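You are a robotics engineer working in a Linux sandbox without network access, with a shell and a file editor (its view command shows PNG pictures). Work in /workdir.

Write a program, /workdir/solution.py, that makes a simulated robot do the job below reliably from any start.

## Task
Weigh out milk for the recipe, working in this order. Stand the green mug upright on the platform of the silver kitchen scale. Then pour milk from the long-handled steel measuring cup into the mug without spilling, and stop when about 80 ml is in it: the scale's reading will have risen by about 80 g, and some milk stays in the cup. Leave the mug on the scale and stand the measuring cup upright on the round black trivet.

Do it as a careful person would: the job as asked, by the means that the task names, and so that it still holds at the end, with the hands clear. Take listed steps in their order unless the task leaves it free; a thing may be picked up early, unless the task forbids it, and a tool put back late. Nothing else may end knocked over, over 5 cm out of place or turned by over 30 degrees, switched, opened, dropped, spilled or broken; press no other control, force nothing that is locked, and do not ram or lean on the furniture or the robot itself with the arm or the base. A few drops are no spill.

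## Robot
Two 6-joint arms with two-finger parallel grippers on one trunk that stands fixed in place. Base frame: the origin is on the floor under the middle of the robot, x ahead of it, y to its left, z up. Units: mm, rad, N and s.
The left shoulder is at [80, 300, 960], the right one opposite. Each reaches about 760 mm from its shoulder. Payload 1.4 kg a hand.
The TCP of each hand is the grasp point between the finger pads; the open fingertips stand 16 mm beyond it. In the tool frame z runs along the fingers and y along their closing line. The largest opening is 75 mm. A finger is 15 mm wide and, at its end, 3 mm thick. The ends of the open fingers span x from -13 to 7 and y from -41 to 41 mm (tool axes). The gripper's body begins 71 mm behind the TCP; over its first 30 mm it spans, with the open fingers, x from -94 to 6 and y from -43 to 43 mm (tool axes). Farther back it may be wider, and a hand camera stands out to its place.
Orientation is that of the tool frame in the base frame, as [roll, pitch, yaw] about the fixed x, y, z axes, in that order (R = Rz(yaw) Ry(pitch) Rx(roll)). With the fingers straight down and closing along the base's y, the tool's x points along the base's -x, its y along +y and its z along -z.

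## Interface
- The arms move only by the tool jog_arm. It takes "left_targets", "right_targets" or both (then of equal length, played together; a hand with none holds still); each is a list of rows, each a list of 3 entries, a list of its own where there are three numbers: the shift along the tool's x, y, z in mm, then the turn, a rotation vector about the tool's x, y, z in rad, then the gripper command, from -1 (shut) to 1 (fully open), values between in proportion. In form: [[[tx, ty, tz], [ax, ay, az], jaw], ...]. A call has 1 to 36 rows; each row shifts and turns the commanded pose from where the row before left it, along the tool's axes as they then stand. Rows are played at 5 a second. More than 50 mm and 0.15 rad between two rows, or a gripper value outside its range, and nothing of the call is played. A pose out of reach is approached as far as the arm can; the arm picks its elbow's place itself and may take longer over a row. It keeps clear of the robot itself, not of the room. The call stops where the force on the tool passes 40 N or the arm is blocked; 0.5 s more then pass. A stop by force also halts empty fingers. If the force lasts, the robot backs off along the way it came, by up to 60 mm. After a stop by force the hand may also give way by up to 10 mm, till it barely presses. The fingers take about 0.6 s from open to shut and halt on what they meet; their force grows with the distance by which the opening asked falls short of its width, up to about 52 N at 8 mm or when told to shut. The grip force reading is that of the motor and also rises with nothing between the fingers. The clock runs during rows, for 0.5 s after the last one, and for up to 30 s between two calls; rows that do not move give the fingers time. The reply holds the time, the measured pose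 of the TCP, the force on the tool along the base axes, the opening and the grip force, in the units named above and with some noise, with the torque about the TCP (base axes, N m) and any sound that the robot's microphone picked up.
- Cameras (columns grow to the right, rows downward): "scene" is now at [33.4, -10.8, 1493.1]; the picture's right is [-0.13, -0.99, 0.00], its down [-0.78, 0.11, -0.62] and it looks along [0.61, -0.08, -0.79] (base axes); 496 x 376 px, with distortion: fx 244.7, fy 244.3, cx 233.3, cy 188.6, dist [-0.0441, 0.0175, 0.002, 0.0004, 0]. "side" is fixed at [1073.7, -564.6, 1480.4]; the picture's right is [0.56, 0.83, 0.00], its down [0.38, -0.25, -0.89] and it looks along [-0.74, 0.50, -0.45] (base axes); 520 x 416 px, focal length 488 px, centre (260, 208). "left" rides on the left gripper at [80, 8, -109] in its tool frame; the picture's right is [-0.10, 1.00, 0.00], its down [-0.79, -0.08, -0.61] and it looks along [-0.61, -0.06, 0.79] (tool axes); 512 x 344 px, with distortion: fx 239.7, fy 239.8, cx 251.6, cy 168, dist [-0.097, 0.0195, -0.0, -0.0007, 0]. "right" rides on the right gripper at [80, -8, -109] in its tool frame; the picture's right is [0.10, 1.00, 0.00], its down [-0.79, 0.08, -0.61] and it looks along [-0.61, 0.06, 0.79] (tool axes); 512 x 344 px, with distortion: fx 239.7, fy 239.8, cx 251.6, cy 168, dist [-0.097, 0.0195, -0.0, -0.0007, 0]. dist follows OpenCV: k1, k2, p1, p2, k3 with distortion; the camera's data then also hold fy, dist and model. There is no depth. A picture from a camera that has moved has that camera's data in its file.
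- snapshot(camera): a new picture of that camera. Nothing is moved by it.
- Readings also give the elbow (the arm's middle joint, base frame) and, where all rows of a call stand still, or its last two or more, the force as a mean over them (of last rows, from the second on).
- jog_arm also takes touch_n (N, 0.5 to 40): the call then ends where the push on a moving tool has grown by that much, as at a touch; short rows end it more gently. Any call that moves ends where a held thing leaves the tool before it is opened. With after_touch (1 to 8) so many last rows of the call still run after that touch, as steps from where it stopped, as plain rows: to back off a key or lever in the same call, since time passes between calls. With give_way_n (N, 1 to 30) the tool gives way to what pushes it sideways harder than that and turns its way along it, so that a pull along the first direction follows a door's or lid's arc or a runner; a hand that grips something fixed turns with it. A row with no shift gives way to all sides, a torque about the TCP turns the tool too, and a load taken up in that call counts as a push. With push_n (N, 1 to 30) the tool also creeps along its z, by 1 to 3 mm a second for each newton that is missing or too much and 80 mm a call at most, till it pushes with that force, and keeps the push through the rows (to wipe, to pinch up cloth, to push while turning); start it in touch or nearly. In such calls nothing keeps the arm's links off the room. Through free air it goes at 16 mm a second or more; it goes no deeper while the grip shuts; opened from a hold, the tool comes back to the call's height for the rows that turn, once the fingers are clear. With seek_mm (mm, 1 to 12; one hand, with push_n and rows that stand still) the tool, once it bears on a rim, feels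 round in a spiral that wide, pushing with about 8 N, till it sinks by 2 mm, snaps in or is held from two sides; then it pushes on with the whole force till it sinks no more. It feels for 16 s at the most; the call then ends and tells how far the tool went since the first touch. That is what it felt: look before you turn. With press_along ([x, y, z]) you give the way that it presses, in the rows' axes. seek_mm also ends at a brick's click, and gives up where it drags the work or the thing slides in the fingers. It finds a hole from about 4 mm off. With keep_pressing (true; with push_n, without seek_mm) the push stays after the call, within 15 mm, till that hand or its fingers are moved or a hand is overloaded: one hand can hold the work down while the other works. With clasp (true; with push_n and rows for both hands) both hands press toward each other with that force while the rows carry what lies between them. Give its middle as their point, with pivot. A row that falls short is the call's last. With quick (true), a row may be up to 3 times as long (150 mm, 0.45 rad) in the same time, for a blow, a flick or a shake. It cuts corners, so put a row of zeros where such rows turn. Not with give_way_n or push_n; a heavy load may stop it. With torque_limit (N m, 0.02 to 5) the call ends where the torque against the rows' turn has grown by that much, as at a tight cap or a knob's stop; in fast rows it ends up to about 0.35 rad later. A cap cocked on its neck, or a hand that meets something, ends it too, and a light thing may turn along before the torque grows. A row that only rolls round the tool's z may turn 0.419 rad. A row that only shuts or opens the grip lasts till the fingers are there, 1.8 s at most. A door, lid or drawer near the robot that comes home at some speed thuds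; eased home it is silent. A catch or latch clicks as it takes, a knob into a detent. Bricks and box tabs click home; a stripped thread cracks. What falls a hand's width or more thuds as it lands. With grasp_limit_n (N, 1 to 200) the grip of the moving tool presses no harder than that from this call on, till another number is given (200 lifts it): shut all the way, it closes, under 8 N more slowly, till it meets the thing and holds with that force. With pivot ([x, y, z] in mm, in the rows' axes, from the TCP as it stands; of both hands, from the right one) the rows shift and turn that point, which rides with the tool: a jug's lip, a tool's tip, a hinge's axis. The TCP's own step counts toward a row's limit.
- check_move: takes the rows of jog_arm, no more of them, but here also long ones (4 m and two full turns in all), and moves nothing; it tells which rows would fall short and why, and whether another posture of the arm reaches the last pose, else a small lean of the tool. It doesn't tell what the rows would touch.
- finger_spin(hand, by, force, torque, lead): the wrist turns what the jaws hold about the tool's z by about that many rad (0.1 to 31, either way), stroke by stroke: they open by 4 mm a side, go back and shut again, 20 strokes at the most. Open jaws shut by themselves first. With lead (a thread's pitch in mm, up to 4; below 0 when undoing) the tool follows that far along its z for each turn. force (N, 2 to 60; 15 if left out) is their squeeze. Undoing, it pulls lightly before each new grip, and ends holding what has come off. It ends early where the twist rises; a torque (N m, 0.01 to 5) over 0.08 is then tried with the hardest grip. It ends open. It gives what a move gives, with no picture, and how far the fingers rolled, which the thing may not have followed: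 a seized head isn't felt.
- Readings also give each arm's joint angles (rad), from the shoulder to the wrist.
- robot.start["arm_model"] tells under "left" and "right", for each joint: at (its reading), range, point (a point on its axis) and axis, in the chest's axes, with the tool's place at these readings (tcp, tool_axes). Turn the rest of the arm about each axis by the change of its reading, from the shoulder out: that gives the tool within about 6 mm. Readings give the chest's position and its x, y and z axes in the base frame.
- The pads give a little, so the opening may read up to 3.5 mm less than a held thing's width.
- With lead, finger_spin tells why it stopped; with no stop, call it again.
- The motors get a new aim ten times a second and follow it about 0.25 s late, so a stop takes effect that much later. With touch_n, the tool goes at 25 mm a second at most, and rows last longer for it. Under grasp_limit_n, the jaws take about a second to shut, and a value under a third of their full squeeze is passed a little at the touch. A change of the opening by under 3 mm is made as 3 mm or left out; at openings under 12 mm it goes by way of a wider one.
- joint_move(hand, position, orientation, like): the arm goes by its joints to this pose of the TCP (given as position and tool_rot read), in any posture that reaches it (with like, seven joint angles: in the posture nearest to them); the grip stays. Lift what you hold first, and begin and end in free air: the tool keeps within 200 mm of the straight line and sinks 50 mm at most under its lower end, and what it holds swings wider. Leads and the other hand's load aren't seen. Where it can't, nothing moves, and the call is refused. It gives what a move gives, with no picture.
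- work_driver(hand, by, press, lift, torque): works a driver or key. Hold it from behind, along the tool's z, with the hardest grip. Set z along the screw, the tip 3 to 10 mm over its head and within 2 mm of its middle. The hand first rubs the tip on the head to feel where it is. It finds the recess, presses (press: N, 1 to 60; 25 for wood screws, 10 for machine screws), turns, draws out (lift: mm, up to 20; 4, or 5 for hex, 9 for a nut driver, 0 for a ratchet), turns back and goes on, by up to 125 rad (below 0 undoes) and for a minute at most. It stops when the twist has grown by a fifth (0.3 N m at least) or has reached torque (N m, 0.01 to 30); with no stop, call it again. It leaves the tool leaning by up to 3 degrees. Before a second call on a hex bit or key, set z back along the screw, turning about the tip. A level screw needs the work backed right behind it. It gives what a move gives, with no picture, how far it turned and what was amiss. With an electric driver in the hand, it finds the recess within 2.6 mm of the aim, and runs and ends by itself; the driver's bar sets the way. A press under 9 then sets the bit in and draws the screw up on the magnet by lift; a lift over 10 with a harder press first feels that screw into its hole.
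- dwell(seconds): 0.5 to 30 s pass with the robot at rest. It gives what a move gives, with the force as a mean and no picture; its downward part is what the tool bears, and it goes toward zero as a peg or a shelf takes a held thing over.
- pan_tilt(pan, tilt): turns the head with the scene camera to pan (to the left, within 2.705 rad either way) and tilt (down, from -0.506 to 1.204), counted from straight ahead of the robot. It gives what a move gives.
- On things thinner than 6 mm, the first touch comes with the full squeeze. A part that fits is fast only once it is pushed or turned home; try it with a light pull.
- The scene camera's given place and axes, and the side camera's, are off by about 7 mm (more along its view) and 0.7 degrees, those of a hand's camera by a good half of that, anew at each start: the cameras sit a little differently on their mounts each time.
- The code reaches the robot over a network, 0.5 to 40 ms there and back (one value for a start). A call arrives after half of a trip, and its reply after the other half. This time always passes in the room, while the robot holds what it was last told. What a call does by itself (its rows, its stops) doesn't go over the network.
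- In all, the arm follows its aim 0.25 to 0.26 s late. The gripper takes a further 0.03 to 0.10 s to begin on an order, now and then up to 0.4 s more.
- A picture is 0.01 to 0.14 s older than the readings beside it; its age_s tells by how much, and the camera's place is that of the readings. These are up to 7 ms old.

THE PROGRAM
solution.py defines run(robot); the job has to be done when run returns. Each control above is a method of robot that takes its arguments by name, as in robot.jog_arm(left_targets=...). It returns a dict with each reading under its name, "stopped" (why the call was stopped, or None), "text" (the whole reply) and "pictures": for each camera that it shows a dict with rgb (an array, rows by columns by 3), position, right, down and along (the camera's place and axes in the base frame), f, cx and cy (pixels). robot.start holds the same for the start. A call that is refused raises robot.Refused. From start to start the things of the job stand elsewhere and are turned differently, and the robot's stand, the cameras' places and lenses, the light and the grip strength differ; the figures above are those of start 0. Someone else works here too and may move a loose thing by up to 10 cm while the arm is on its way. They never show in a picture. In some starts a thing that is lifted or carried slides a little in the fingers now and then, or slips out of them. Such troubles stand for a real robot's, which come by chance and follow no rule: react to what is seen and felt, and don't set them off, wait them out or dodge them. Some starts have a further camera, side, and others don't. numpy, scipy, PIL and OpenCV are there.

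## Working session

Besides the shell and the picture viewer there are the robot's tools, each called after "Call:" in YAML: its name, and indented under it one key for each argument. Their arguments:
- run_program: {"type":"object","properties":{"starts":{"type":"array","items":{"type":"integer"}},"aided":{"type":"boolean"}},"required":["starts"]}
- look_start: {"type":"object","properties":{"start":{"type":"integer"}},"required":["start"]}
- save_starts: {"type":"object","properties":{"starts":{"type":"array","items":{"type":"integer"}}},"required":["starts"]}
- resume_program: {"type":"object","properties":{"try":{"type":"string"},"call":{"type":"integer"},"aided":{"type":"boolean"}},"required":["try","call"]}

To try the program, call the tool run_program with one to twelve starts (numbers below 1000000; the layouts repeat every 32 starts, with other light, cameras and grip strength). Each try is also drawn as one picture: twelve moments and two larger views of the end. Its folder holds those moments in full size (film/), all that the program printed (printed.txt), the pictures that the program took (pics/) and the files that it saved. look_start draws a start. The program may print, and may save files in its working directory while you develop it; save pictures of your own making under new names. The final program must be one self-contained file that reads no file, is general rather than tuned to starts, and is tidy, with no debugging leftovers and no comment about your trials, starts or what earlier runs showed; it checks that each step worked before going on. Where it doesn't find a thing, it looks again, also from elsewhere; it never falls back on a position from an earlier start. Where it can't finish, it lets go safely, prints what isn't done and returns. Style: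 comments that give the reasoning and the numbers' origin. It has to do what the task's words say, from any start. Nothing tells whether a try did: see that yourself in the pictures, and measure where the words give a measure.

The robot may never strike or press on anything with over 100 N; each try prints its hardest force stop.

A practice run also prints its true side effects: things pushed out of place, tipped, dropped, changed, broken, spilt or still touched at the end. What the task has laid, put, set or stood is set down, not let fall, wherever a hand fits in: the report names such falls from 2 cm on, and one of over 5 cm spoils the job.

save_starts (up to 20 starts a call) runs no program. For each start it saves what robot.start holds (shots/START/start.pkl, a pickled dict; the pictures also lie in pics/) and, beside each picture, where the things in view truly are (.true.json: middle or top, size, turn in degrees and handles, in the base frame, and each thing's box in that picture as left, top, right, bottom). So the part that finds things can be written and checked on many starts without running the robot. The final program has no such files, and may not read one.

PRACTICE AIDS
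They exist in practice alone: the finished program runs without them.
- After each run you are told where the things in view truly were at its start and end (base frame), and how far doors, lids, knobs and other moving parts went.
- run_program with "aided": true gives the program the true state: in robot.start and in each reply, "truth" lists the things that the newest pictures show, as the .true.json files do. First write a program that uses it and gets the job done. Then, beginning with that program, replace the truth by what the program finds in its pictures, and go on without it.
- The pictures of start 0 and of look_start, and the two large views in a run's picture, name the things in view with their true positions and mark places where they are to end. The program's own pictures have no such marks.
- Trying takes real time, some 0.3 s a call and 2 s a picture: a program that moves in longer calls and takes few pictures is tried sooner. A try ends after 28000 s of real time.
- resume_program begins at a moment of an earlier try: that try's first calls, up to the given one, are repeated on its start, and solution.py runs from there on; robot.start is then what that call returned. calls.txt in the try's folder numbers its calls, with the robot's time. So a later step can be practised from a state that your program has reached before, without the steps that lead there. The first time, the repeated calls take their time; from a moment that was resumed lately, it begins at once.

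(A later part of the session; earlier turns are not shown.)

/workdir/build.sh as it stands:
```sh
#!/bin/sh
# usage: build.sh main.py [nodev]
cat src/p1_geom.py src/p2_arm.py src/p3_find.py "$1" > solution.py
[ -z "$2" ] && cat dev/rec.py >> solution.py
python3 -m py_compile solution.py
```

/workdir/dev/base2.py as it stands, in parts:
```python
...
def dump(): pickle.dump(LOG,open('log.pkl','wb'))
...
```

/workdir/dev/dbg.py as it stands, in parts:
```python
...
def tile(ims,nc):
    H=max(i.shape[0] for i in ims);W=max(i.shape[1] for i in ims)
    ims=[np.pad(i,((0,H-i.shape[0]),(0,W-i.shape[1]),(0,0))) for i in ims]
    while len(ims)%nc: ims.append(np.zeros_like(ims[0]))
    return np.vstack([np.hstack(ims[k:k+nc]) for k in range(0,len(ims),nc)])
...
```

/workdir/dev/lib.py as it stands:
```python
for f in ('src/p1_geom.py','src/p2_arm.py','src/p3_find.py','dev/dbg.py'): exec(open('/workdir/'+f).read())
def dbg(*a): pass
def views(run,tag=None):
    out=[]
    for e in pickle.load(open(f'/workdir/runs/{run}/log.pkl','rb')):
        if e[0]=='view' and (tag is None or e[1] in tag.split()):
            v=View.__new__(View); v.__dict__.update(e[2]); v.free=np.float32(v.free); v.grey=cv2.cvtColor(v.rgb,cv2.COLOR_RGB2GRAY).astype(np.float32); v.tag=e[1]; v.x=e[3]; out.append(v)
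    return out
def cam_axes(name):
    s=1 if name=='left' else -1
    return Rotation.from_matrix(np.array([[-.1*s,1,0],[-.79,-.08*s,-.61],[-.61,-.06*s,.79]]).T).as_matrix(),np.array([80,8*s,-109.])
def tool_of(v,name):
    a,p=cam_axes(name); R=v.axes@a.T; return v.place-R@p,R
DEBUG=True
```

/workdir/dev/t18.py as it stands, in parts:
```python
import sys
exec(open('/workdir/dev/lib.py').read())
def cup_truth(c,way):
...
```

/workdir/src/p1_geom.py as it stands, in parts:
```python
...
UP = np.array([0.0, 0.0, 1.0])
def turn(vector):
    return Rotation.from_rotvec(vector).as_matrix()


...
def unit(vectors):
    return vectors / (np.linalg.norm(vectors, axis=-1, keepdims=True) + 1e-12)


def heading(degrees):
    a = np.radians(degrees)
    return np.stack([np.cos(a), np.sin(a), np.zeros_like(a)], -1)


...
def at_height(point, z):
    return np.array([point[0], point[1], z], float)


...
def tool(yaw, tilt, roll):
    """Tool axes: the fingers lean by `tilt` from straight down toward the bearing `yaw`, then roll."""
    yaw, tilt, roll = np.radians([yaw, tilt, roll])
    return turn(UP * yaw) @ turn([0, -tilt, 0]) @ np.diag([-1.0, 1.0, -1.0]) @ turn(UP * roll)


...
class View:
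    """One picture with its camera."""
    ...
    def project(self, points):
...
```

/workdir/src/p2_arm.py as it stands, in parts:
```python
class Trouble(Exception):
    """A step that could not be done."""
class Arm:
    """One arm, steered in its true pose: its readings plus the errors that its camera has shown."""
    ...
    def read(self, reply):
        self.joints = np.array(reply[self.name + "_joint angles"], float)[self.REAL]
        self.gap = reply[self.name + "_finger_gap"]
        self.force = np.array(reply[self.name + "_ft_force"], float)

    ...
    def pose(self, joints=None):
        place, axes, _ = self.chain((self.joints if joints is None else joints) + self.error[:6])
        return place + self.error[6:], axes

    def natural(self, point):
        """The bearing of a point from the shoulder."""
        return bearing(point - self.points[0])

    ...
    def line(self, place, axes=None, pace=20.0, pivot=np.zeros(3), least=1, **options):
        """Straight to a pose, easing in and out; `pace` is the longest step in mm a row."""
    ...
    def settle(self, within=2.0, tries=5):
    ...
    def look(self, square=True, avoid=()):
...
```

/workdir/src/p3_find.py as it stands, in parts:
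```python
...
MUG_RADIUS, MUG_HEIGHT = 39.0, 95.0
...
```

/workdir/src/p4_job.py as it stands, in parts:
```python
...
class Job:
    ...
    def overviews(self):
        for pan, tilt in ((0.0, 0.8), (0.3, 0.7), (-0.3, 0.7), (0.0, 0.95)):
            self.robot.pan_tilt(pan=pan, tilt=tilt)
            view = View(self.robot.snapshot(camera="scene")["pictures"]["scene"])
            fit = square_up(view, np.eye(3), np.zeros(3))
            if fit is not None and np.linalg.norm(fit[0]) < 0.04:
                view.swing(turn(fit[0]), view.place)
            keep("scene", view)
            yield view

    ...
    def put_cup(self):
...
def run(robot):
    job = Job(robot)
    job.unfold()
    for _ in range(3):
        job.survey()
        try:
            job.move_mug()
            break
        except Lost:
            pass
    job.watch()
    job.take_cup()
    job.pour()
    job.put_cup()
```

View /tmp/a.png

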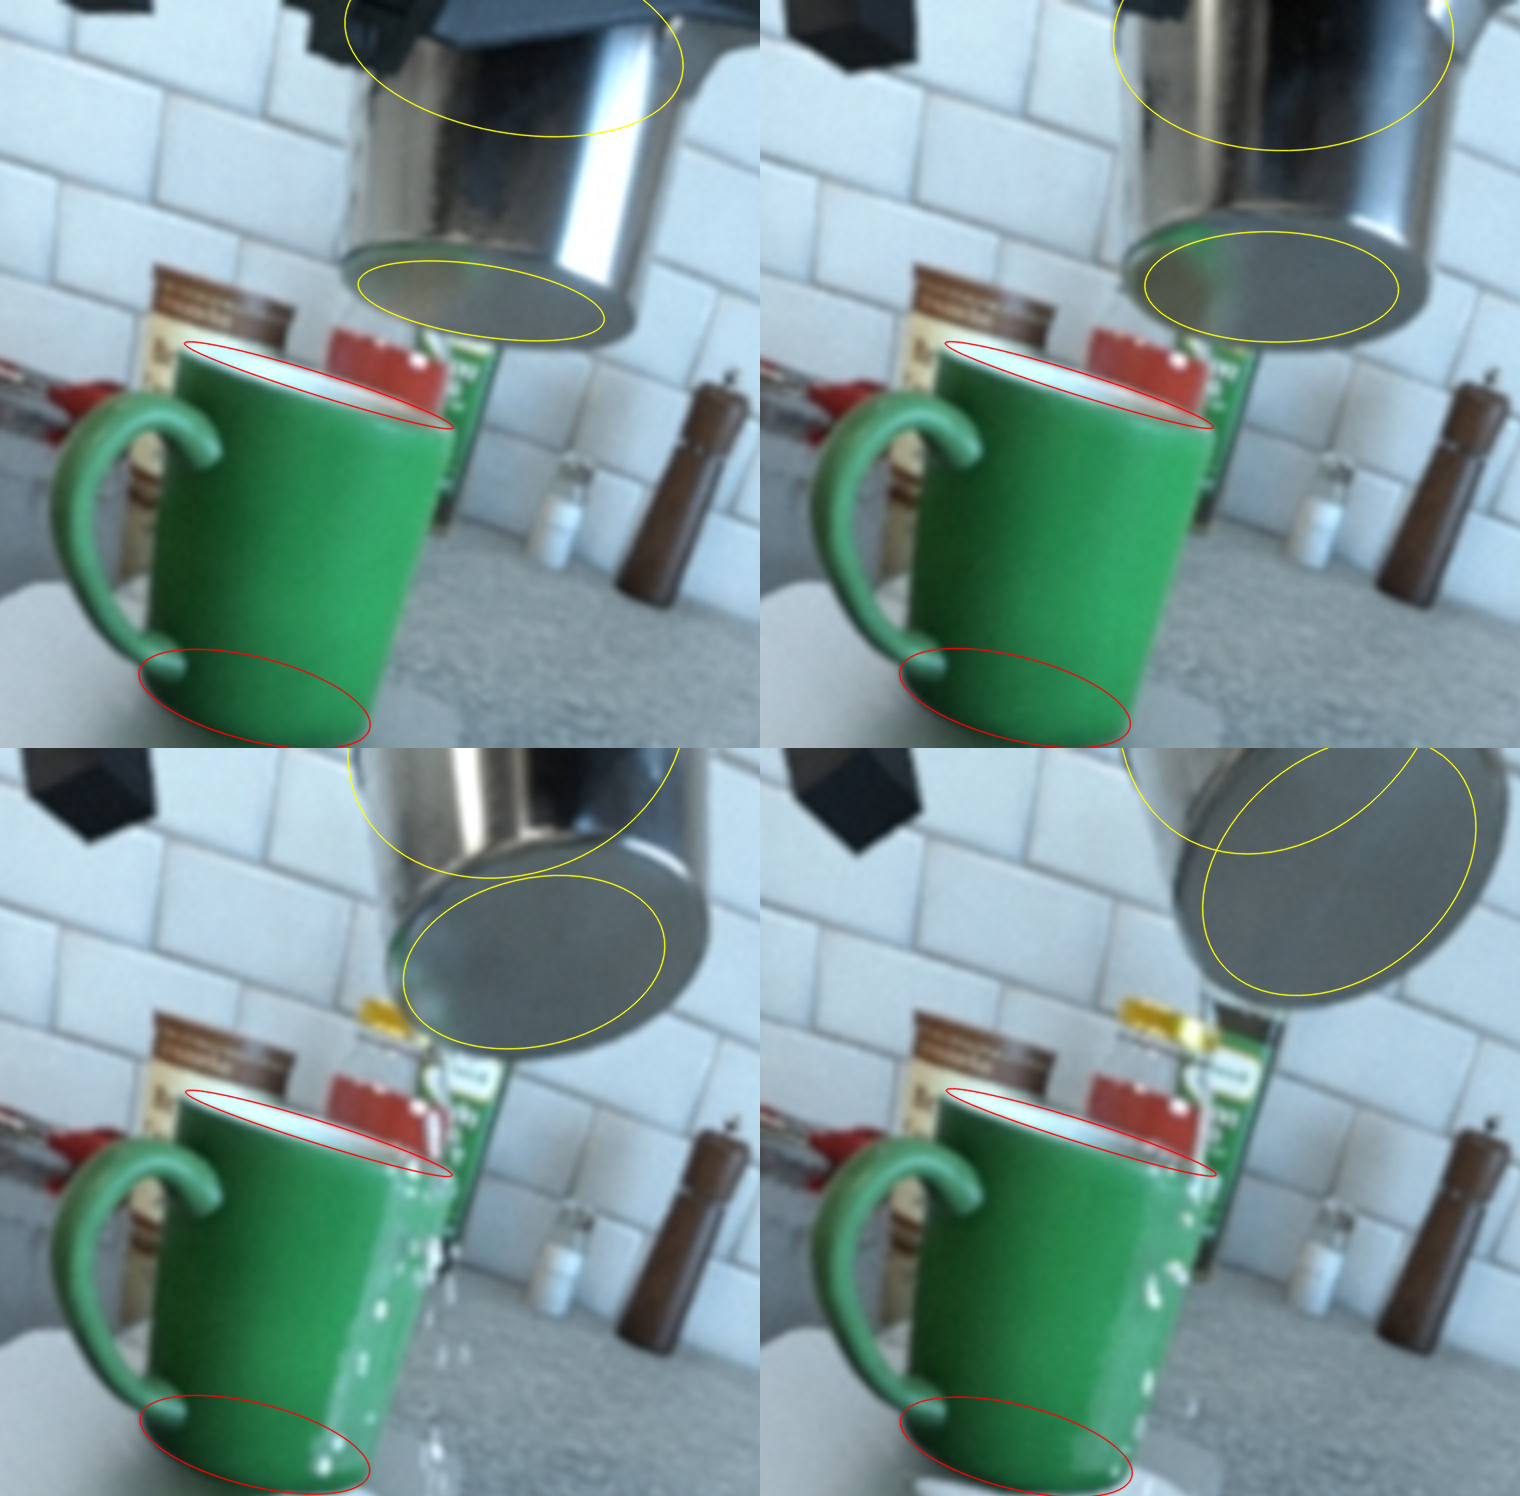

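View /tmp/b.png

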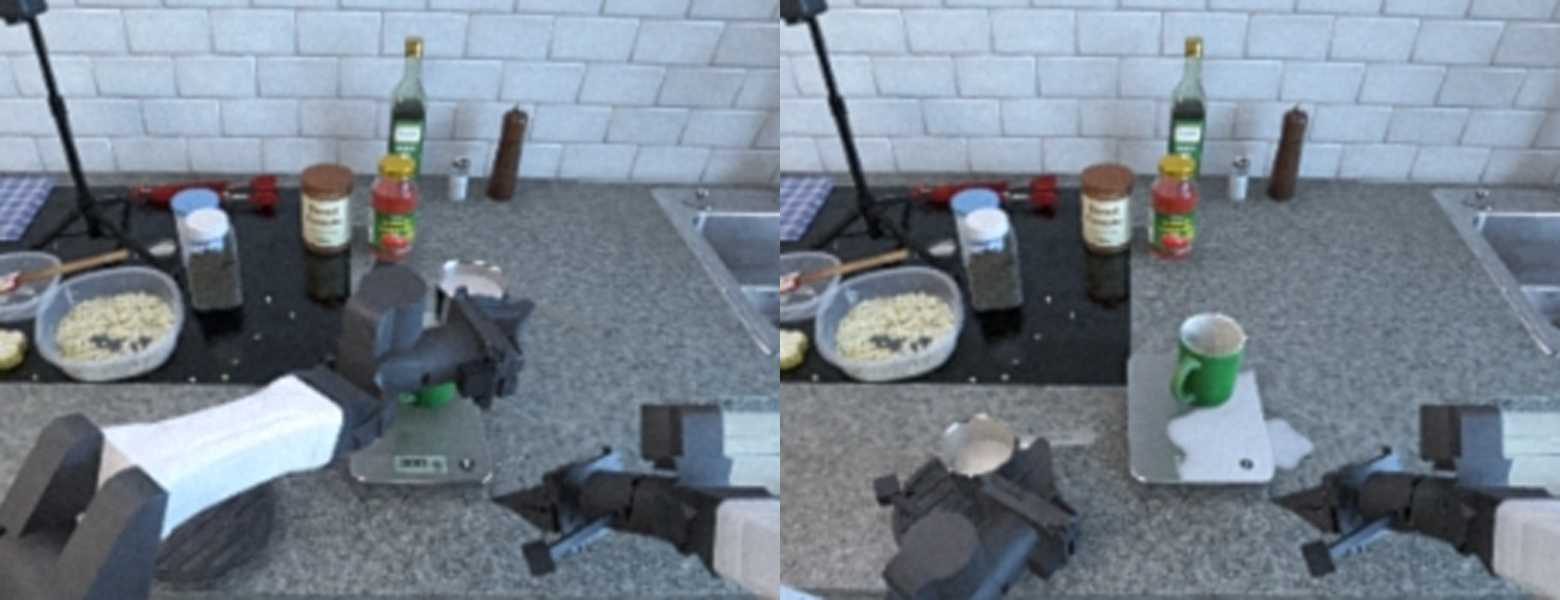

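```bash
cd /workdir && cat > dev/rec.py <<'E'


import pickle as _pickle
np.set_printoptions(precision=1, suppress=True, linewidth=200)
_LOG = []; _JOB = []
def dbg(*a):
    _LOG.append(('dbg', a)); open('dbg.txt', 'a').write(' '.join(str(x) for x in a) + '\n')
def keep(tag, view, **extra):
    _LOG.append(('view', tag, dict(view.__dict__, grey=None, free=view.free > 0.5), extra))
def _plain(d):
    return {k: v for k, v in d.items() if isinstance(v, (np.ndarray, float, int, str, np.floating)) or k in ('told', 'load')}
def _state():
    if not _JOB or not hasattr(_JOB[0], 'right'): return None
    j = _JOB[0]; return _pickle.dumps((_plain(j.__dict__), _plain(j.left.__dict__), _plain(j.right.__dict__)))
_init = Job.__init__
def _spy(self, robot): _JOB[:] = [self]; _init(self, robot)
Job.__init__ = _spy
def truth(robot):
    t = {x['name']: x for x in robot.last.get('truth', [])[::-1]}; out = {}
    if 'mug' in t: m = t['mug']; out['mug'] = at_height(np.array(m['centre']) - 19 * heading(m['yaw']), m['foot_top_z'][0])
    if 'measuring cup' in t: out['cup'] = t['measuring cup']
    return out
def cup_truth(c, way):
    u = np.sin(np.radians(c['tilt'])) * heading(way) + np.cos(np.radians(c['tilt'])) * UP
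    h = heading(c['yaw']); h = unit(h - UP * (h @ u) / u[2]); return np.array(c['centre']) - 43.5 * h - 26 * u, np.c_[h, np.cross(u, h), u]
class _Rec:
    def __init__(s, robot): s._r = robot; s.start = robot.start; s.Refused = robot.Refused; s.n = 0; s.last = robot.start
    def __getattr__(s, name):
        f = getattr(s._r, name)
        def g(**k):
            r = f(**k); s.n += 1; _LOG.append(('call', name, k, {a: b for a, b in r.items() if a != 'pictures'}, _state())); s.last = r
            if r['stopped']: dbg('STOP', s.n, r['stopped'])
            if 'sound' in r['text'] or 'hear' in r['text']: dbg('SOUND', s.n, [l for l in r['text'].split('\n') if 'sound' in l or 'hear' in l])
            return r
        return g
def resumed(robot, blob, start0):
    job = Job.__new__(Job); _JOB[:] = [job]; a, l, r = _pickle.loads(blob); job.__dict__.update(a); job.robot = robot
    now = robot.start; robot.start = dict(_pickle.loads(start0), **now)
    for name, d in (('left', l), ('right', r)):
        arm = Arm(robot, name); j, g = arm.joints, arm.gap; arm.__dict__.update(d); arm.joints, arm.gap = j, g; setattr(job, name, arm)
    return job
_run = run
def run(robot):
    try: _run(_Rec(robot))
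    finally: _pickle.dump(_LOG, open('log.pkl', 'wb'))
E
cat > dev/mkres.py <<'E'
# usage: mkres.py run call exp.py  -> solution.py that resumes with the job's state
import sys,pickle,subprocess,re
run,call,exp=sys.argv[1],int(sys.argv[2]),sys.argv[3]
L=[e for e in pickle.load(open(f'/workdir/runs/{run}/log.pkl','rb')) if e[0]=='call']
s0=pickle.load(open('/workdir/shots/0/start.pkl','rb')); s0={k:s0[k] for k in ('arm_model','chest position')}
print('call',call,L[call-1][1],L[call-1][3].get('clock'))
src=''.join(open('/workdir/src/'+f).read() for f in ('p1_geom.py','p2_arm.py','p3_find.py','p4_job.py'))
src+=open(exp).read()+'\n\ndef run(robot):\n    main(resumed(robot, %r, %r), robot)\n'%(L[call-1][4],pickle.dumps(s0))
open('/workdir/solution.py','w').write(src+open('/workdir/dev/rec.py').read())
E
python3 - <<'E'
s=open('/workdir/src/p4_job.py').read()
s=s.replace("""        self.robot.snapshot(camera="scene")
        for angle in range(9, 52, 3):""","""        self.robot.snapshot(camera="scene")
        dbg("calls", self.robot.n)
        raise Trouble("enough")
        for angle in range(9, 52, 3):""")
s=s.replace("""    job.put_cup()
""","""    job.put_cup()
""")
open('/workdir/src/p4_job.py','w').write(s)
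E
./build.sh src/p4_job.py; head -3 runs/013_start5/calls.txt; grep -c . runs/013_start5/calls.txt
```

```text
1 3.0 s jog_arm
2 5.9 s jog_arm
3 7.0 s pan_tilt
106
```

Call:
run_program:
  starts: [5,7]
  aided: true

```text
start 5: the program crashed; ended at 92 s after 57 calls; force stops 0; side effects: cup is still touched; picture: runs/014_start5/film.png
truly, at the start (base frame, mm): mug middle [481.0, -274.0, 947.0], turned 118.0 degrees; kitchen scale pan top [588.0, -100.0, 918.0], turned -90.0 degrees; measuring cup middle [659.0, 23.0, 926.0], turned -90.0 degrees; trivet top [423.0, 159.0, 918.0], turned -39.0 degrees; trivet middle [423.0, 159.0, 909.0], turned -39.0 degrees; kitchen scale tare button middle [484.0, -155.0, 919.0], slid to -0.0 (shut 0.0, open 2.0); crumb tub middle [722.0, 325.0, 926.0], turned -73.0 degrees
truly, at the end (base frame, mm): mug middle [599.0, -102.0, 965.0], turned 141.0 degrees; kitchen scale pan top [588.0, -100.0, 918.0], turned -90.0 degrees; measuring cup middle [573.0, -176.0, 1080.0], turned -125.0 degrees; trivet top [423.0, 159.0, 918.0], turned -39.0 degrees; kitchen scale tare button middle [484.0, -155.0, 919.0], slid to -0.0 (shut 0.0, open 2.0); kitchen scale middle [570.0, -100.0, 909.0], turned -90.0 degrees; top right drawer unit drawer middle [559.0, -250.0, 781.0], slid to 0.0 (shut 0.0, open 475.0); trivet middle [423.0, 159.0, 909.0], turned -39.0 degrees; second right drawer unit drawer middle [559.0, -250.0, 637.0], slid to 0.0 (shut 0.0, open 475.0); lid middle [970.0, -90.0, 1054.0], turned -80.0 degrees
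truly, parts that move: kitchen scale tare button slides from 0 (shut) to 2 (open) mm: -0 at the start, -0 to -0 on the way, -0 at the end; top right drawer unit drawer slides from 0 (shut) to 475 (open) mm: 0 at the start, 0 to 0 on the way, 0 at the end; second right drawer unit drawer slides from 0 (shut) to 475 (open) mm: 0 at the start, 0 to 0 on the way, 0 at the end
Traceback (most recent call last):
  File "solution.py", line 925, in run
    try: _run(_Rec(robot))
         ~~~~^^^^^^^^^^^^^
  File "solution.py", line 880, in run
    job.pour()
    ~~~~~~~~^^
  File "solution.py", line 828, in pour
    raise Trouble("enough")
<run_path>.Trouble: enough

start 7: the program crashed; ended at 97 s after 60 calls; force stops 0; side effects: cup is still touched; picture: runs/014_start7/film.png
truly, at the start (base frame, mm): mug middle [565.0, -266.0, 947.0], turned 16.0 degrees; kitchen scale pan top [588.0, -50.0, 918.0], turned -90.0 degrees; measuring cup middle [659.0, 73.0, 926.0], turned -90.0 degrees; trivet top [436.0, 242.0, 918.0], turned 163.0 degrees; trivet middle [436.0, 242.0, 909.0], turned 163.0 degrees; crumb tub middle [722.0, 375.0, 926.0], turned -73.0 degrees
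truly, at the end (base frame, mm): mug middle [604.0, -55.0, 965.0], turned 12.0 degrees; kitchen scale pan top [588.0, -50.0, 918.0], turned -90.0 degrees; measuring cup middle [541.0, -120.0, 1079.0], turned -126.0 degrees; trivet top [436.0, 242.0, 918.0], turned 163.0 degrees; kitchen scale tare button middle [484.0, -105.0, 919.0], slid to -0.0 (shut 0.0, open 2.0); kitchen scale middle [570.0, -50.0, 909.0], turned -90.0 degrees; top right drawer unit drawer middle [559.0, -200.0, 781.0], slid to 0.0 (shut 0.0, open 475.0); second right drawer unit drawer middle [559.0, -200.0, 637.0], slid to 0.0 (shut 0.0, open 475.0); trivet middle [436.0, 242.0, 909.0], turned 163.0 degrees
truly, parts that move: kitchen scale tare button slides from 0 (shut) to 2 (open) mm: -0 at the start, -0 to -0 on the way, -0 at the end; top right drawer unit drawer slides from 0 (shut) to 475 (open) mm: 0 at the start, 0 to 0 on the way, 0 at the end; second right drawer unit drawer slides from 0 (shut) to 475 (open) mm: 0 at the start, 0 to 0 on the way, 0 at the end
Traceback (most recent call last):
  File "solution.py", line 925, in run
    try: _run(_Rec(robot))
         ~~~~^^^^^^^^^^^^^
  File "solution.py", line 880, in run
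    job.pour()
    ~~~~~~~~^^
  File "solution.py", line 828, in pour
    raise Trouble("enough")
<run_path>.Trouble: enough
```

```bash
cd /workdir && tail -3 runs/014_start5/dbg.txt; grep -E "^(gap|lifted|hover|shut|lift)" runs/014_start5/dbg.txt runs/014_start7/dbg.txt; cat > src/expA.py <<'E'


def tip(job, angle, mid=6.0, high=7.0):
    arm = job.left
    yaw = arm.natural(job.mug) - 35
    level, way = tool(yaw, 90, 90), heading(yaw + 110)
    job.way = yaw + 110
    job.heel = job.held + level.T @ (36 * way - 51 * UP)
    axes = turn(np.cross(UP, way) * np.radians(angle)) @ level
    width = 51 * np.sin(np.radians(max(angle, 25))) + 2
    return job.mug + (mid - width / 2) * way + (MUG_HEIGHT + high + max(0, 20 - angle)) * UP - axes @ job.heel, axes


def report(job, robot, angle, fix=False):
    v = job.right.look(False); keep("lcd", v, angle=angle, scale=job.scale, yaw=job.scale_yaw)
    t = truth(robot); B, R = cup_truth(t['cup'], job.way); w = heading(job.way); s = np.radians(t['cup']['tilt'])
    heel = B + 36 * (np.cos(s) * w - np.sin(s) * UP) - t['mug'] - 95 * UP
    place, axes = job.left.pose(); think = place + axes @ job.heel - job.mug - 95 * UP
    F = np.array([w, np.cross(UP, w), UP])
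    dbg(angle, t['cup']['tilt'], 'heel', F @ heel, 'thought', F @ think, robot.last.get('clock'))
    if fix: job.left.error[6:] += heel - think


def main(job, robot):
    arm = job.left
    arm.line(*tip(job, 15, high=20), pace=6, pivot=job.heel); arm.settle()
    report(job, robot, 15, True)
    arm.line(*tip(job, 20), pace=4, pivot=job.heel); arm.settle()
    report(job, robot, 20, True)
    for angle in list(range(24, 55, 3)) + [54, 54, 54, 45, 45]:
        arm.line(*tip(job, angle), pace=6, pivot=job.heel, least=3)
        report(job, robot, angle)
        robot.snapshot(camera="side")
    arm.line(*tip(job, 0), pace=8, pivot=job.heel)
    report(job, robot, 0)
E
python3 dev/mkres.py 014_start5 57 src/expA.py
```

```text
 sq l [-0.2  0.5 -0.2] 0.15 147
 sq l [ 0.3  0.3 -0.2] 0.15 104
calls 57
runs/014_start5/dbg.txt:gap 9.9
runs/014_start5/dbg.txt:lifted 7.8 [-5.1  0.  35.9]
runs/014_start5/dbg.txt:hover 7.6 [-1.1  0.8 22.8]
runs/014_start5/dbg.txt:shut 2.1 [-1.1  0.8  1.4]
runs/014_start5/dbg.txt:lift 2.1 [ 0.4 -0.1 46.3] [1.6 1.8 0. ]
runs/014_start7/dbg.txt:gap 8.7
runs/014_start7/dbg.txt:lifted 8.4 [-5.5  0.2 35.1]
runs/014_start7/dbg.txt:hover 8.4 [-1.4  0.4 24.1]
runs/014_start7/dbg.txt:shut 2.2 [-1.3 -1.1  4.2]
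runs/014_start7/dbg.txt:lift 2.2 [-0.8 -2.5 50.5] [ 1.2  1.5 -0.5]
call 57 snapshot None
```

Call:
resume_program:
  try: "014_start5"
  call: 57
  aided: true

```text
start 5: the program ran to its end; ended at 141 s after 62 calls; force stops 0; side effects: cup is still touched; picture: runs/015_start5/film.png
truly, at the start (base frame, mm): mug middle [481.0, -274.0, 947.0], turned 118.0 degrees; kitchen scale pan top [588.0, -100.0, 918.0], turned -90.0 degrees; measuring cup middle [659.0, 23.0, 926.0], turned -90.0 degrees; trivet top [423.0, 159.0, 918.0], turned -39.0 degrees; trivet middle [423.0, 159.0, 909.0], turned -39.0 degrees; kitchen scale tare button middle [484.0, -155.0, 919.0], slid to -0.0 (shut 0.0, open 2.0); crumb tub middle [722.0, 325.0, 926.0], turned -73.0 degrees
truly, at the end (base frame, mm): mug middle [599.0, -102.0, 965.0], turned 141.0 degrees; kitchen scale pan top [588.0, -100.0, 918.0], turned -90.0 degrees; measuring cup middle [560.0, -171.0, 1068.0], turned -129.0 degrees; trivet top [423.0, 159.0, 918.0], turned -39.0 degrees; kitchen scale tare button middle [484.0, -155.0, 919.0], slid to -0.0 (shut 0.0, open 2.0); kitchen scale middle [570.0, -100.0, 909.0], turned -90.0 degrees; top right drawer unit drawer middle [559.0, -250.0, 781.0], slid to 0.0 (shut 0.0, open 475.0); trivet middle [423.0, 159.0, 909.0], turned -39.0 degrees; second right drawer unit drawer middle [559.0, -250.0, 637.0], slid to 0.0 (shut 0.0, open 475.0); lid middle [970.0, -90.0, 1054.0], turned -80.0 degrees
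truly, parts that move: kitchen scale tare button slides from 0 (shut) to 2 (open) mm: -0 at the start, -0 to -0 on the way, -0 at the end; top right drawer unit drawer slides from 0 (shut) to 475 (open) mm: 0 at the start, 0 to 0 on the way, 0 at the end; second right drawer unit drawer slides from 0 (shut) to 475 (open) mm: 0 at the start, 0 to 0 on the way, 0 at the end
```

```bash
cd /workdir && cat runs/015_start5/dbg.txt; python3 - <<'E'
exec(open('/workdir/dev/lib.py').read())
import glob
S=sorted(glob.glob('runs/015_start5/pics/*side.png'))[-16:]
V=views('015_start5','lcd')[2:]
ims=[]
for f,v in zip(S,V):
    a=cv2.resize(cv2.imread(f)[170:290,180:280],None,fx=3,fy=3,interpolation=cv2.INTER_CUBIC)
    b=cv2.resize(np.rot90(v.rgb[20:220,250:490,::-1]),None,fx=1.5,fy=1.5,interpolation=cv2.INTER_CUBIC); cv2.putText(b,str(v.x['angle']),(4,24),0,0.8,(0,255,255),2)
    ims.append(np.hstack([a,b]))
cv2.imwrite('/tmp/a.png',tile(ims[1:],3))
E
```

```text
15 16 heel [-10.5 -12.9  27.6] thought [-5.5  1.2 24.3] None
20 21 heel [-5.6 -0.1  5.8] thought [-6.2 -0.1  6.9] None
24 25 heel [-8.7 -0.4  5.6] thought [-8.   0.7  3.5] None
27 28 heel [-9.6  0.3  4.5] thought [-9.   1.8  5. ] None
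30 31 heel [-9.4  1.7  5.6] thought [-8.8  2.4  3.4] None
33 34 heel [-11.3   0.8  11. ] thought [-8.8  1.3  8.3] None
36 36 heel [-10.1   1.6  11.2] thought [-9.5  2.3  7.5] None
39 40 heel [-12.7   1.1  12.1] thought [-12.2   1.7   8.1] None
42 43 heel [-14.4   2.1  14.9] thought [-14.    2.1   9.3] None
45 45 heel [-13.2   1.5  17.5] thought [-12.6   1.6  10.5] None
48 48 heel [-12.9   1.9  19.7] thought [-13.6   1.2  12.7] None
51 51 heel [-13.9   0.7  22.1] thought [-14.8   0.5  14.8] None
54 54 heel [-15.2   1.3  21.7] thought [-16.2   0.6  14.2] None
54 54 heel [-15.2   1.3  21.7] thought [-16.2   0.6  14.2] None
54 54 heel [-15.2   1.3  21.7] thought [-16.2   0.6  14.2] None
54 54 heel [-15.2   1.3  21.7] thought [-16.1   0.4  15.1] None
45 46 heel [-6.2 -1.6 10.6] thought [-10.6   1.3   6.9] None
45 45 heel [-5.  -1.4 12.2] thought [-10.7   1.3   7.1] None
0 1 heel [ 0.4 -1.8 27.6] thought [-4.7  0.3 29.6] None
```

View /tmp/a.png

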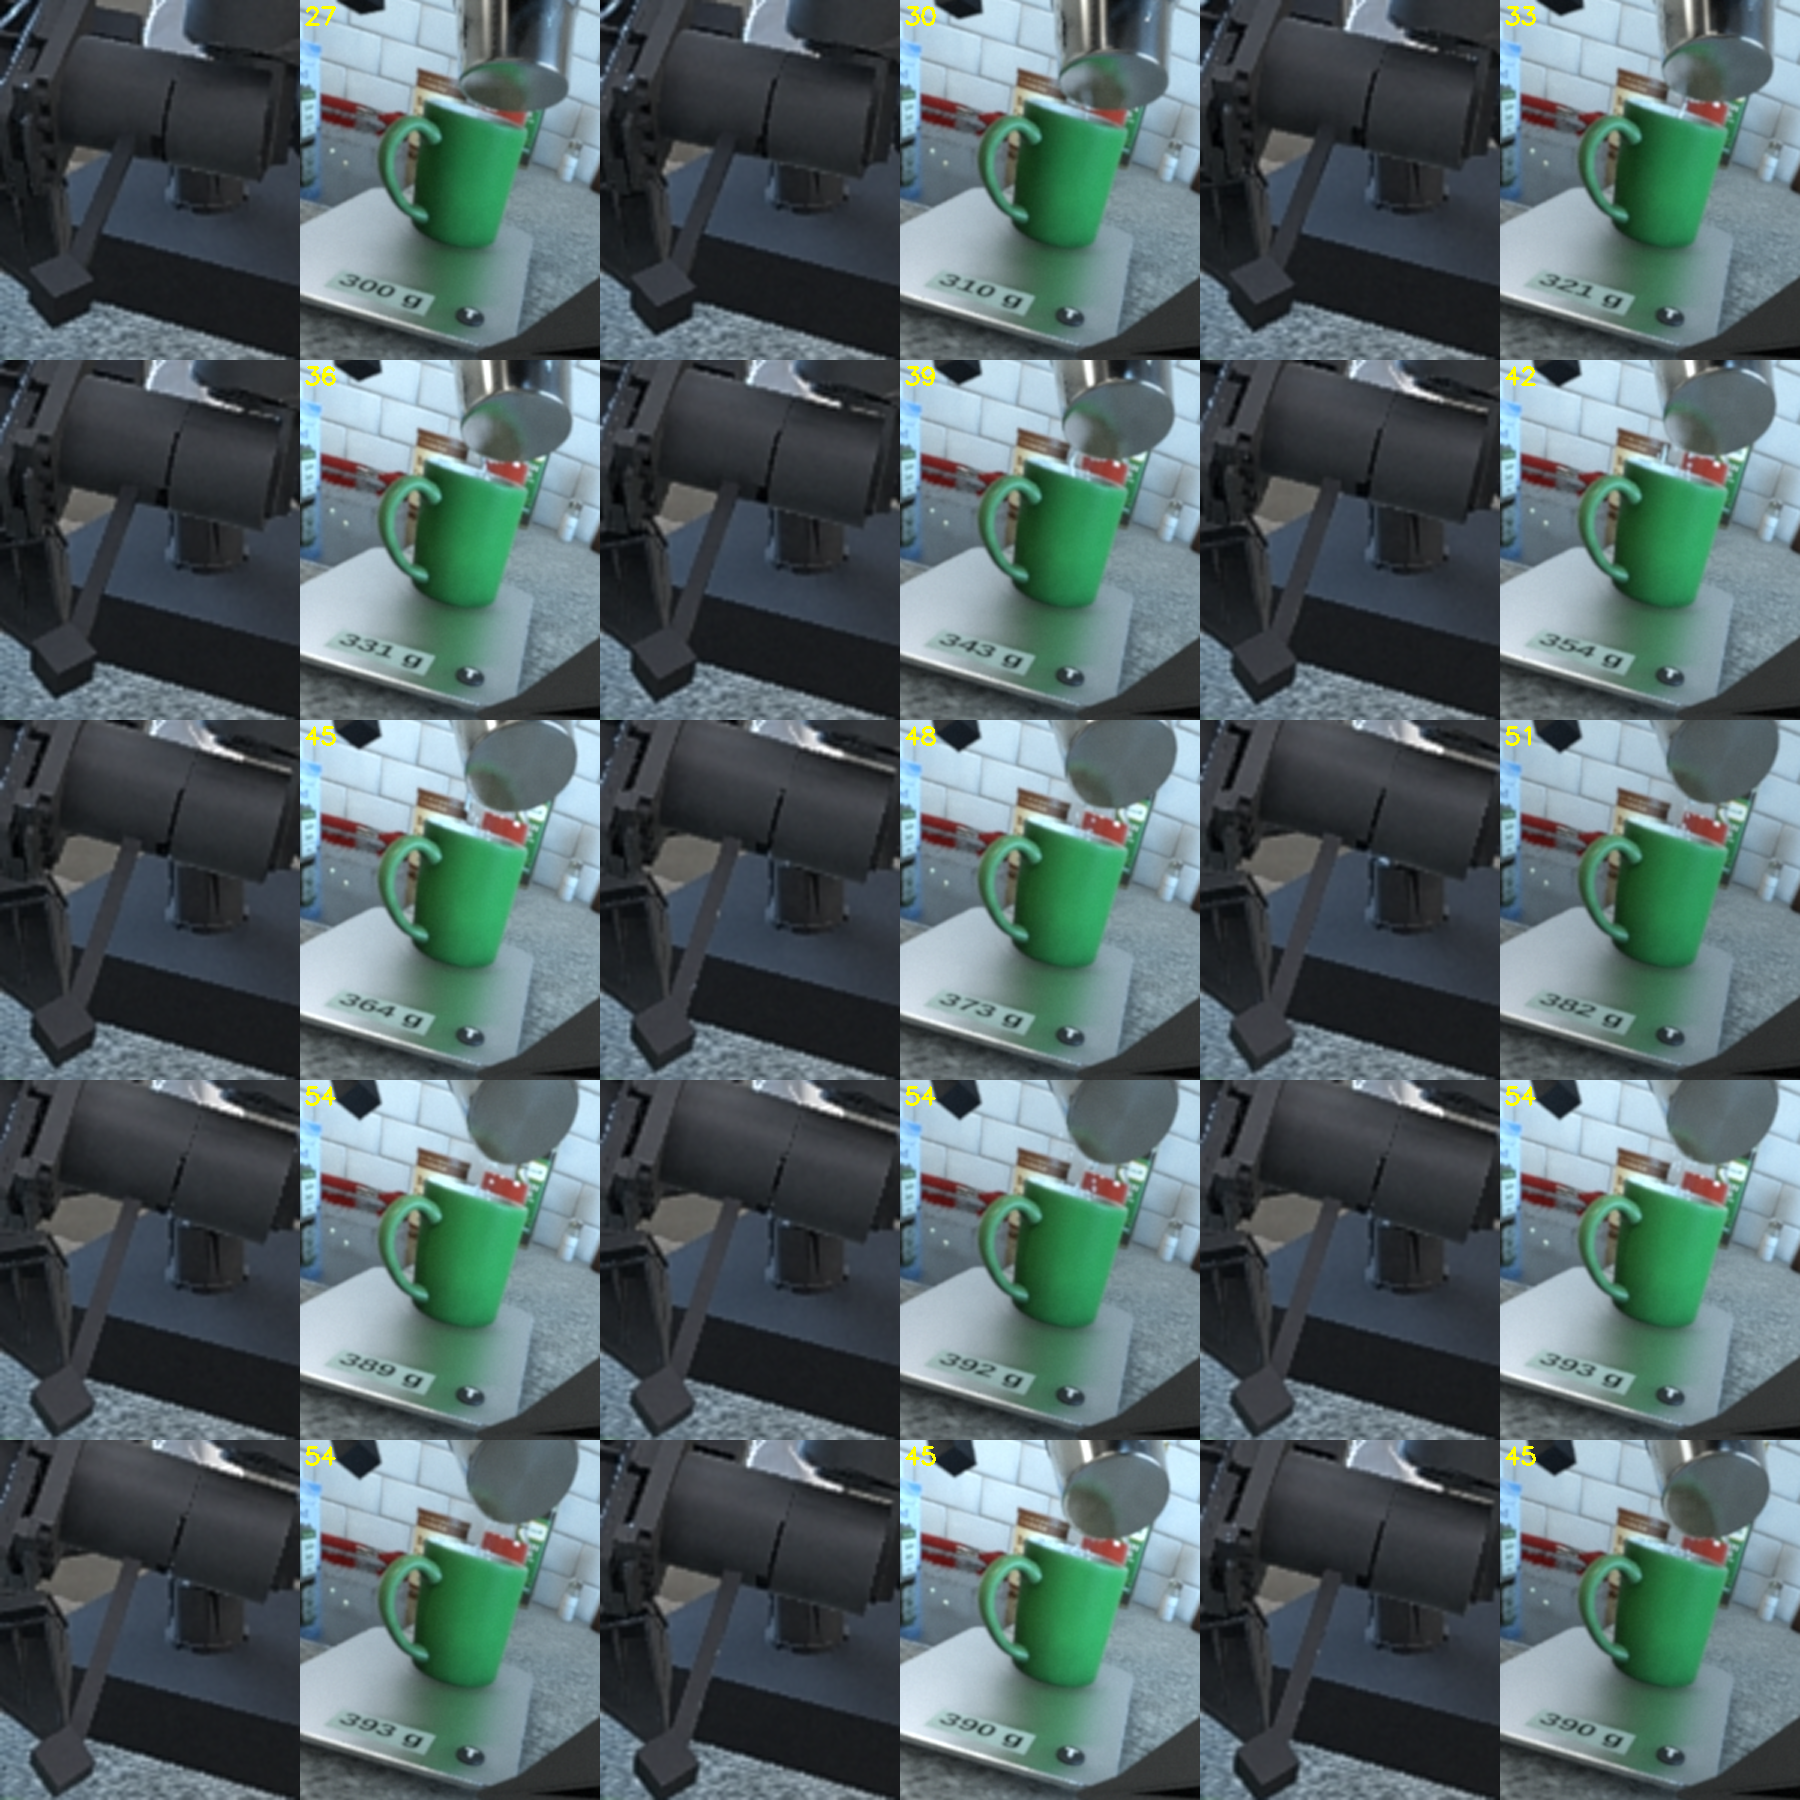

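```bash
cd /workdir && python3 - <<'E'
exec(open('/workdir/dev/lib.py').read())
import glob,json
S=sorted(glob.glob('runs/015_start5/pics/*side.png'))[-16:]
j=json.load(open('shots/5/pics/000_side.json')); j['rgb']=cv2.imread(S[0]); sv=View(j); c=sv.project(np.array([614,-114,1030.])).astype(int); print(c)
ims=[cv2.resize(cv2.imread(f)[c[1]-45:c[1]+35,c[0]-45:c[0]+45],None,fx=4.5,fy=4.5,interpolation=cv2.INTER_CUBIC) for f in S[1:13]]
v=views('015_start5','lcd')[-1]
cv2.imwrite('/tmp/a.png',tile(ims[:11]+[np.rot90(v.rgb[:,200:,::-1]).copy()],4))
E
```

```text
[139 277]
```

View /tmp/a.png

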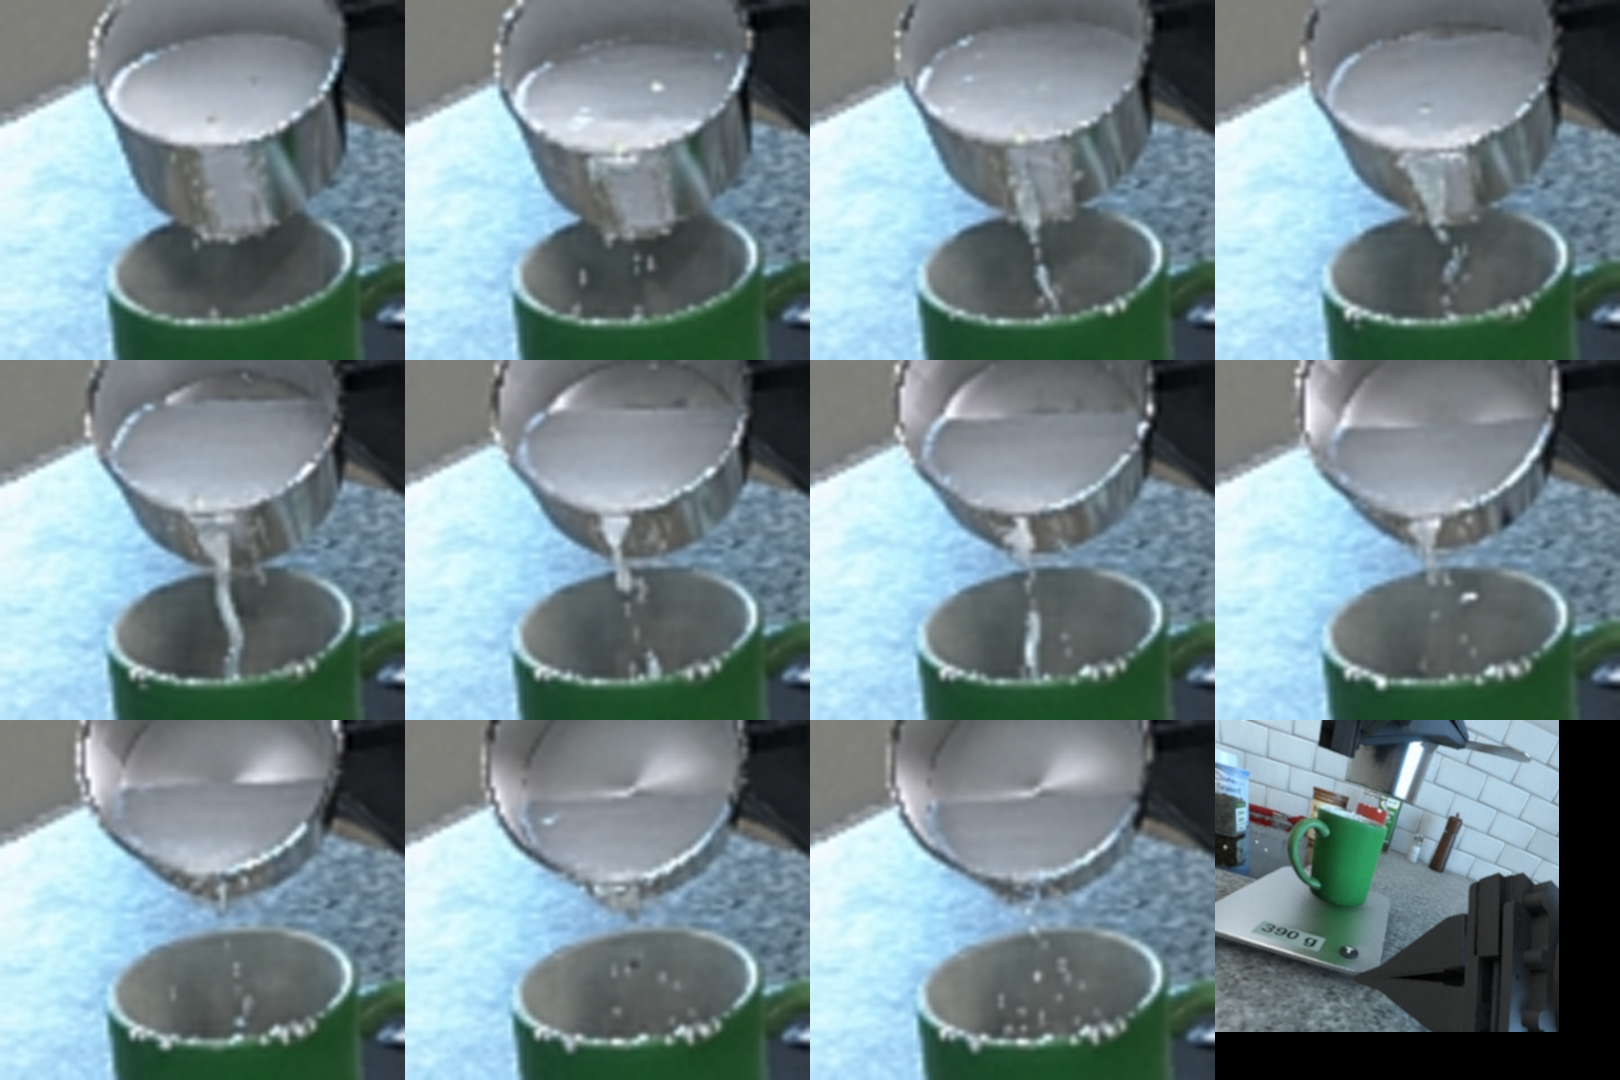

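```bash
cd /workdir && python3 - <<'E'
s=open('src/expA.py').read()
s=s[:s.index('def main')]+'''def main(job, robot):
    arm = job.left
    arm.line(*tip(job, 15, MID, 20), pace=6, pivot=job.heel); arm.settle()
    report(job, robot, 15, True)
    arm.line(*tip(job, 20, MID, 9), pace=4, pivot=job.heel); arm.settle()
    report(job, robot, 20, True)
    for angle in list(np.arange(25, 62, STEP)):
        arm.load = 2.5 - 0.034 * max(0, angle - 28), arm.load[1]
        arm.line(*tip(job, angle, MID, 9), pace=6, pivot=job.heel, least=3)
        report(job, robot, angle, True)
    arm.line(*tip(job, 45, MID, 9), pace=8, pivot=job.heel)
    report(job, robot, 45)
    arm.line(*tip(job, 10, MID, 9), pace=8, pivot=job.heel)
    report(job, robot, 10)
'''
open('src/expB.py','w').write(s+'MID, STEP = -5.0, 2.2\n')
open('src/expC.py','w').write(s+'MID, STEP = 13.0, 2.6\n')
E
python3 dev/mkres.py 014_start5 57 src/expB.py
```

```text
call 57 snapshot None
```

Call:
resume_program:
  try: "014_start5"
  call: 57
  aided: true

```text
start 5: the program ran to its end; ended at 140 s after 49 calls; force stops 0; side effects: cup is still touched; picture: runs/016_start5/film.png
truly, at the start (base frame, mm): mug middle [481.0, -274.0, 947.0], turned 118.0 degrees; kitchen scale pan top [588.0, -100.0, 918.0], turned -90.0 degrees; measuring cup middle [659.0, 23.0, 926.0], turned -90.0 degrees; trivet top [423.0, 159.0, 918.0], turned -39.0 degrees; trivet middle [423.0, 159.0, 909.0], turned -39.0 degrees; kitchen scale tare button middle [484.0, -155.0, 919.0], slid to -0.0 (shut 0.0, open 2.0); crumb tub middle [722.0, 325.0, 926.0], turned -73.0 degrees
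truly, at the end (base frame, mm): mug middle [599.0, -102.0, 965.0], turned 141.0 degrees; kitchen scale pan top [588.0, -100.0, 918.0], turned -90.0 degrees; measuring cup middle [551.0, -172.0, 1061.0], turned -132.0 degrees; trivet top [423.0, 159.0, 918.0], turned -39.0 degrees; kitchen scale tare button middle [484.0, -155.0, 919.0], slid to -0.0 (shut 0.0, open 2.0); kitchen scale middle [570.0, -100.0, 909.0], turned -90.0 degrees; top right drawer unit drawer middle [559.0, -250.0, 781.0], slid to 0.0 (shut 0.0, open 475.0); trivet middle [423.0, 159.0, 909.0], turned -39.0 degrees; second right drawer unit drawer middle [559.0, -250.0, 637.0], slid to 0.0 (shut 0.0, open 475.0)
truly, parts that move: kitchen scale tare button slides from 0 (shut) to 2 (open) mm: -0 at the start, -0 to -0 on the way, -0 at the end; top right drawer unit drawer slides from 0 (shut) to 475 (open) mm: 0 at the start, 0 to 0 on the way, 0 at the end; second right drawer unit drawer slides from 0 (shut) to 475 (open) mm: 0 at the start, 0 to 0 on the way, 0 at the end
```

```bash
cd /workdir && python3 dev/mkres.py 014_start7 60 src/expC.py
```

```text
call 60 snapshot None
```

Call:
resume_program:
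  try: "014_start7"
  call: 60
  aided: true

```text
start 7: the program ran to its end; ended at 139 s after 40 calls; force stops 0; side effects: cup is still touched; picture: runs/017_start7/film.png
truly, at the start (base frame, mm): mug middle [565.0, -266.0, 947.0], turned 16.0 degrees; kitchen scale pan top [588.0, -50.0, 918.0], turned -90.0 degrees; measuring cup middle [659.0, 73.0, 926.0], turned -90.0 degrees; trivet top [436.0, 242.0, 918.0], turned 163.0 degrees; trivet middle [436.0, 242.0, 909.0], turned 163.0 degrees; crumb tub middle [722.0, 375.0, 926.0], turned -73.0 degrees
truly, at the end (base frame, mm): mug middle [604.0, -55.0, 965.0], turned 12.0 degrees; kitchen scale pan top [588.0, -50.0, 918.0], turned -90.0 degrees; measuring cup middle [539.0, -113.0, 1061.0], turned -126.0 degrees; trivet top [436.0, 242.0, 918.0], turned 163.0 degrees; kitchen scale tare button middle [484.0, -105.0, 919.0], slid to -0.0 (shut 0.0, open 2.0); kitchen scale middle [570.0, -50.0, 909.0], turned -90.0 degrees; top right drawer unit drawer middle [559.0, -200.0, 781.0], slid to 0.0 (shut 0.0, open 475.0); second right drawer unit drawer middle [559.0, -200.0, 637.0], slid to 0.0 (shut 0.0, open 475.0); trivet middle [436.0, 242.0, 909.0], turned 163.0 degrees
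truly, parts that move: kitchen scale tare button slides from 0 (shut) to 2 (open) mm: -0 at the start, -0 to -0 on the way, -0 at the end; top right drawer unit drawer slides from 0 (shut) to 475 (open) mm: 0 at the start, 0 to 0 on the way, 0 at the end; second right drawer unit drawer slides from 0 (shut) to 475 (open) mm: 0 at the start, 0 to 0 on the way, 0 at the end
```

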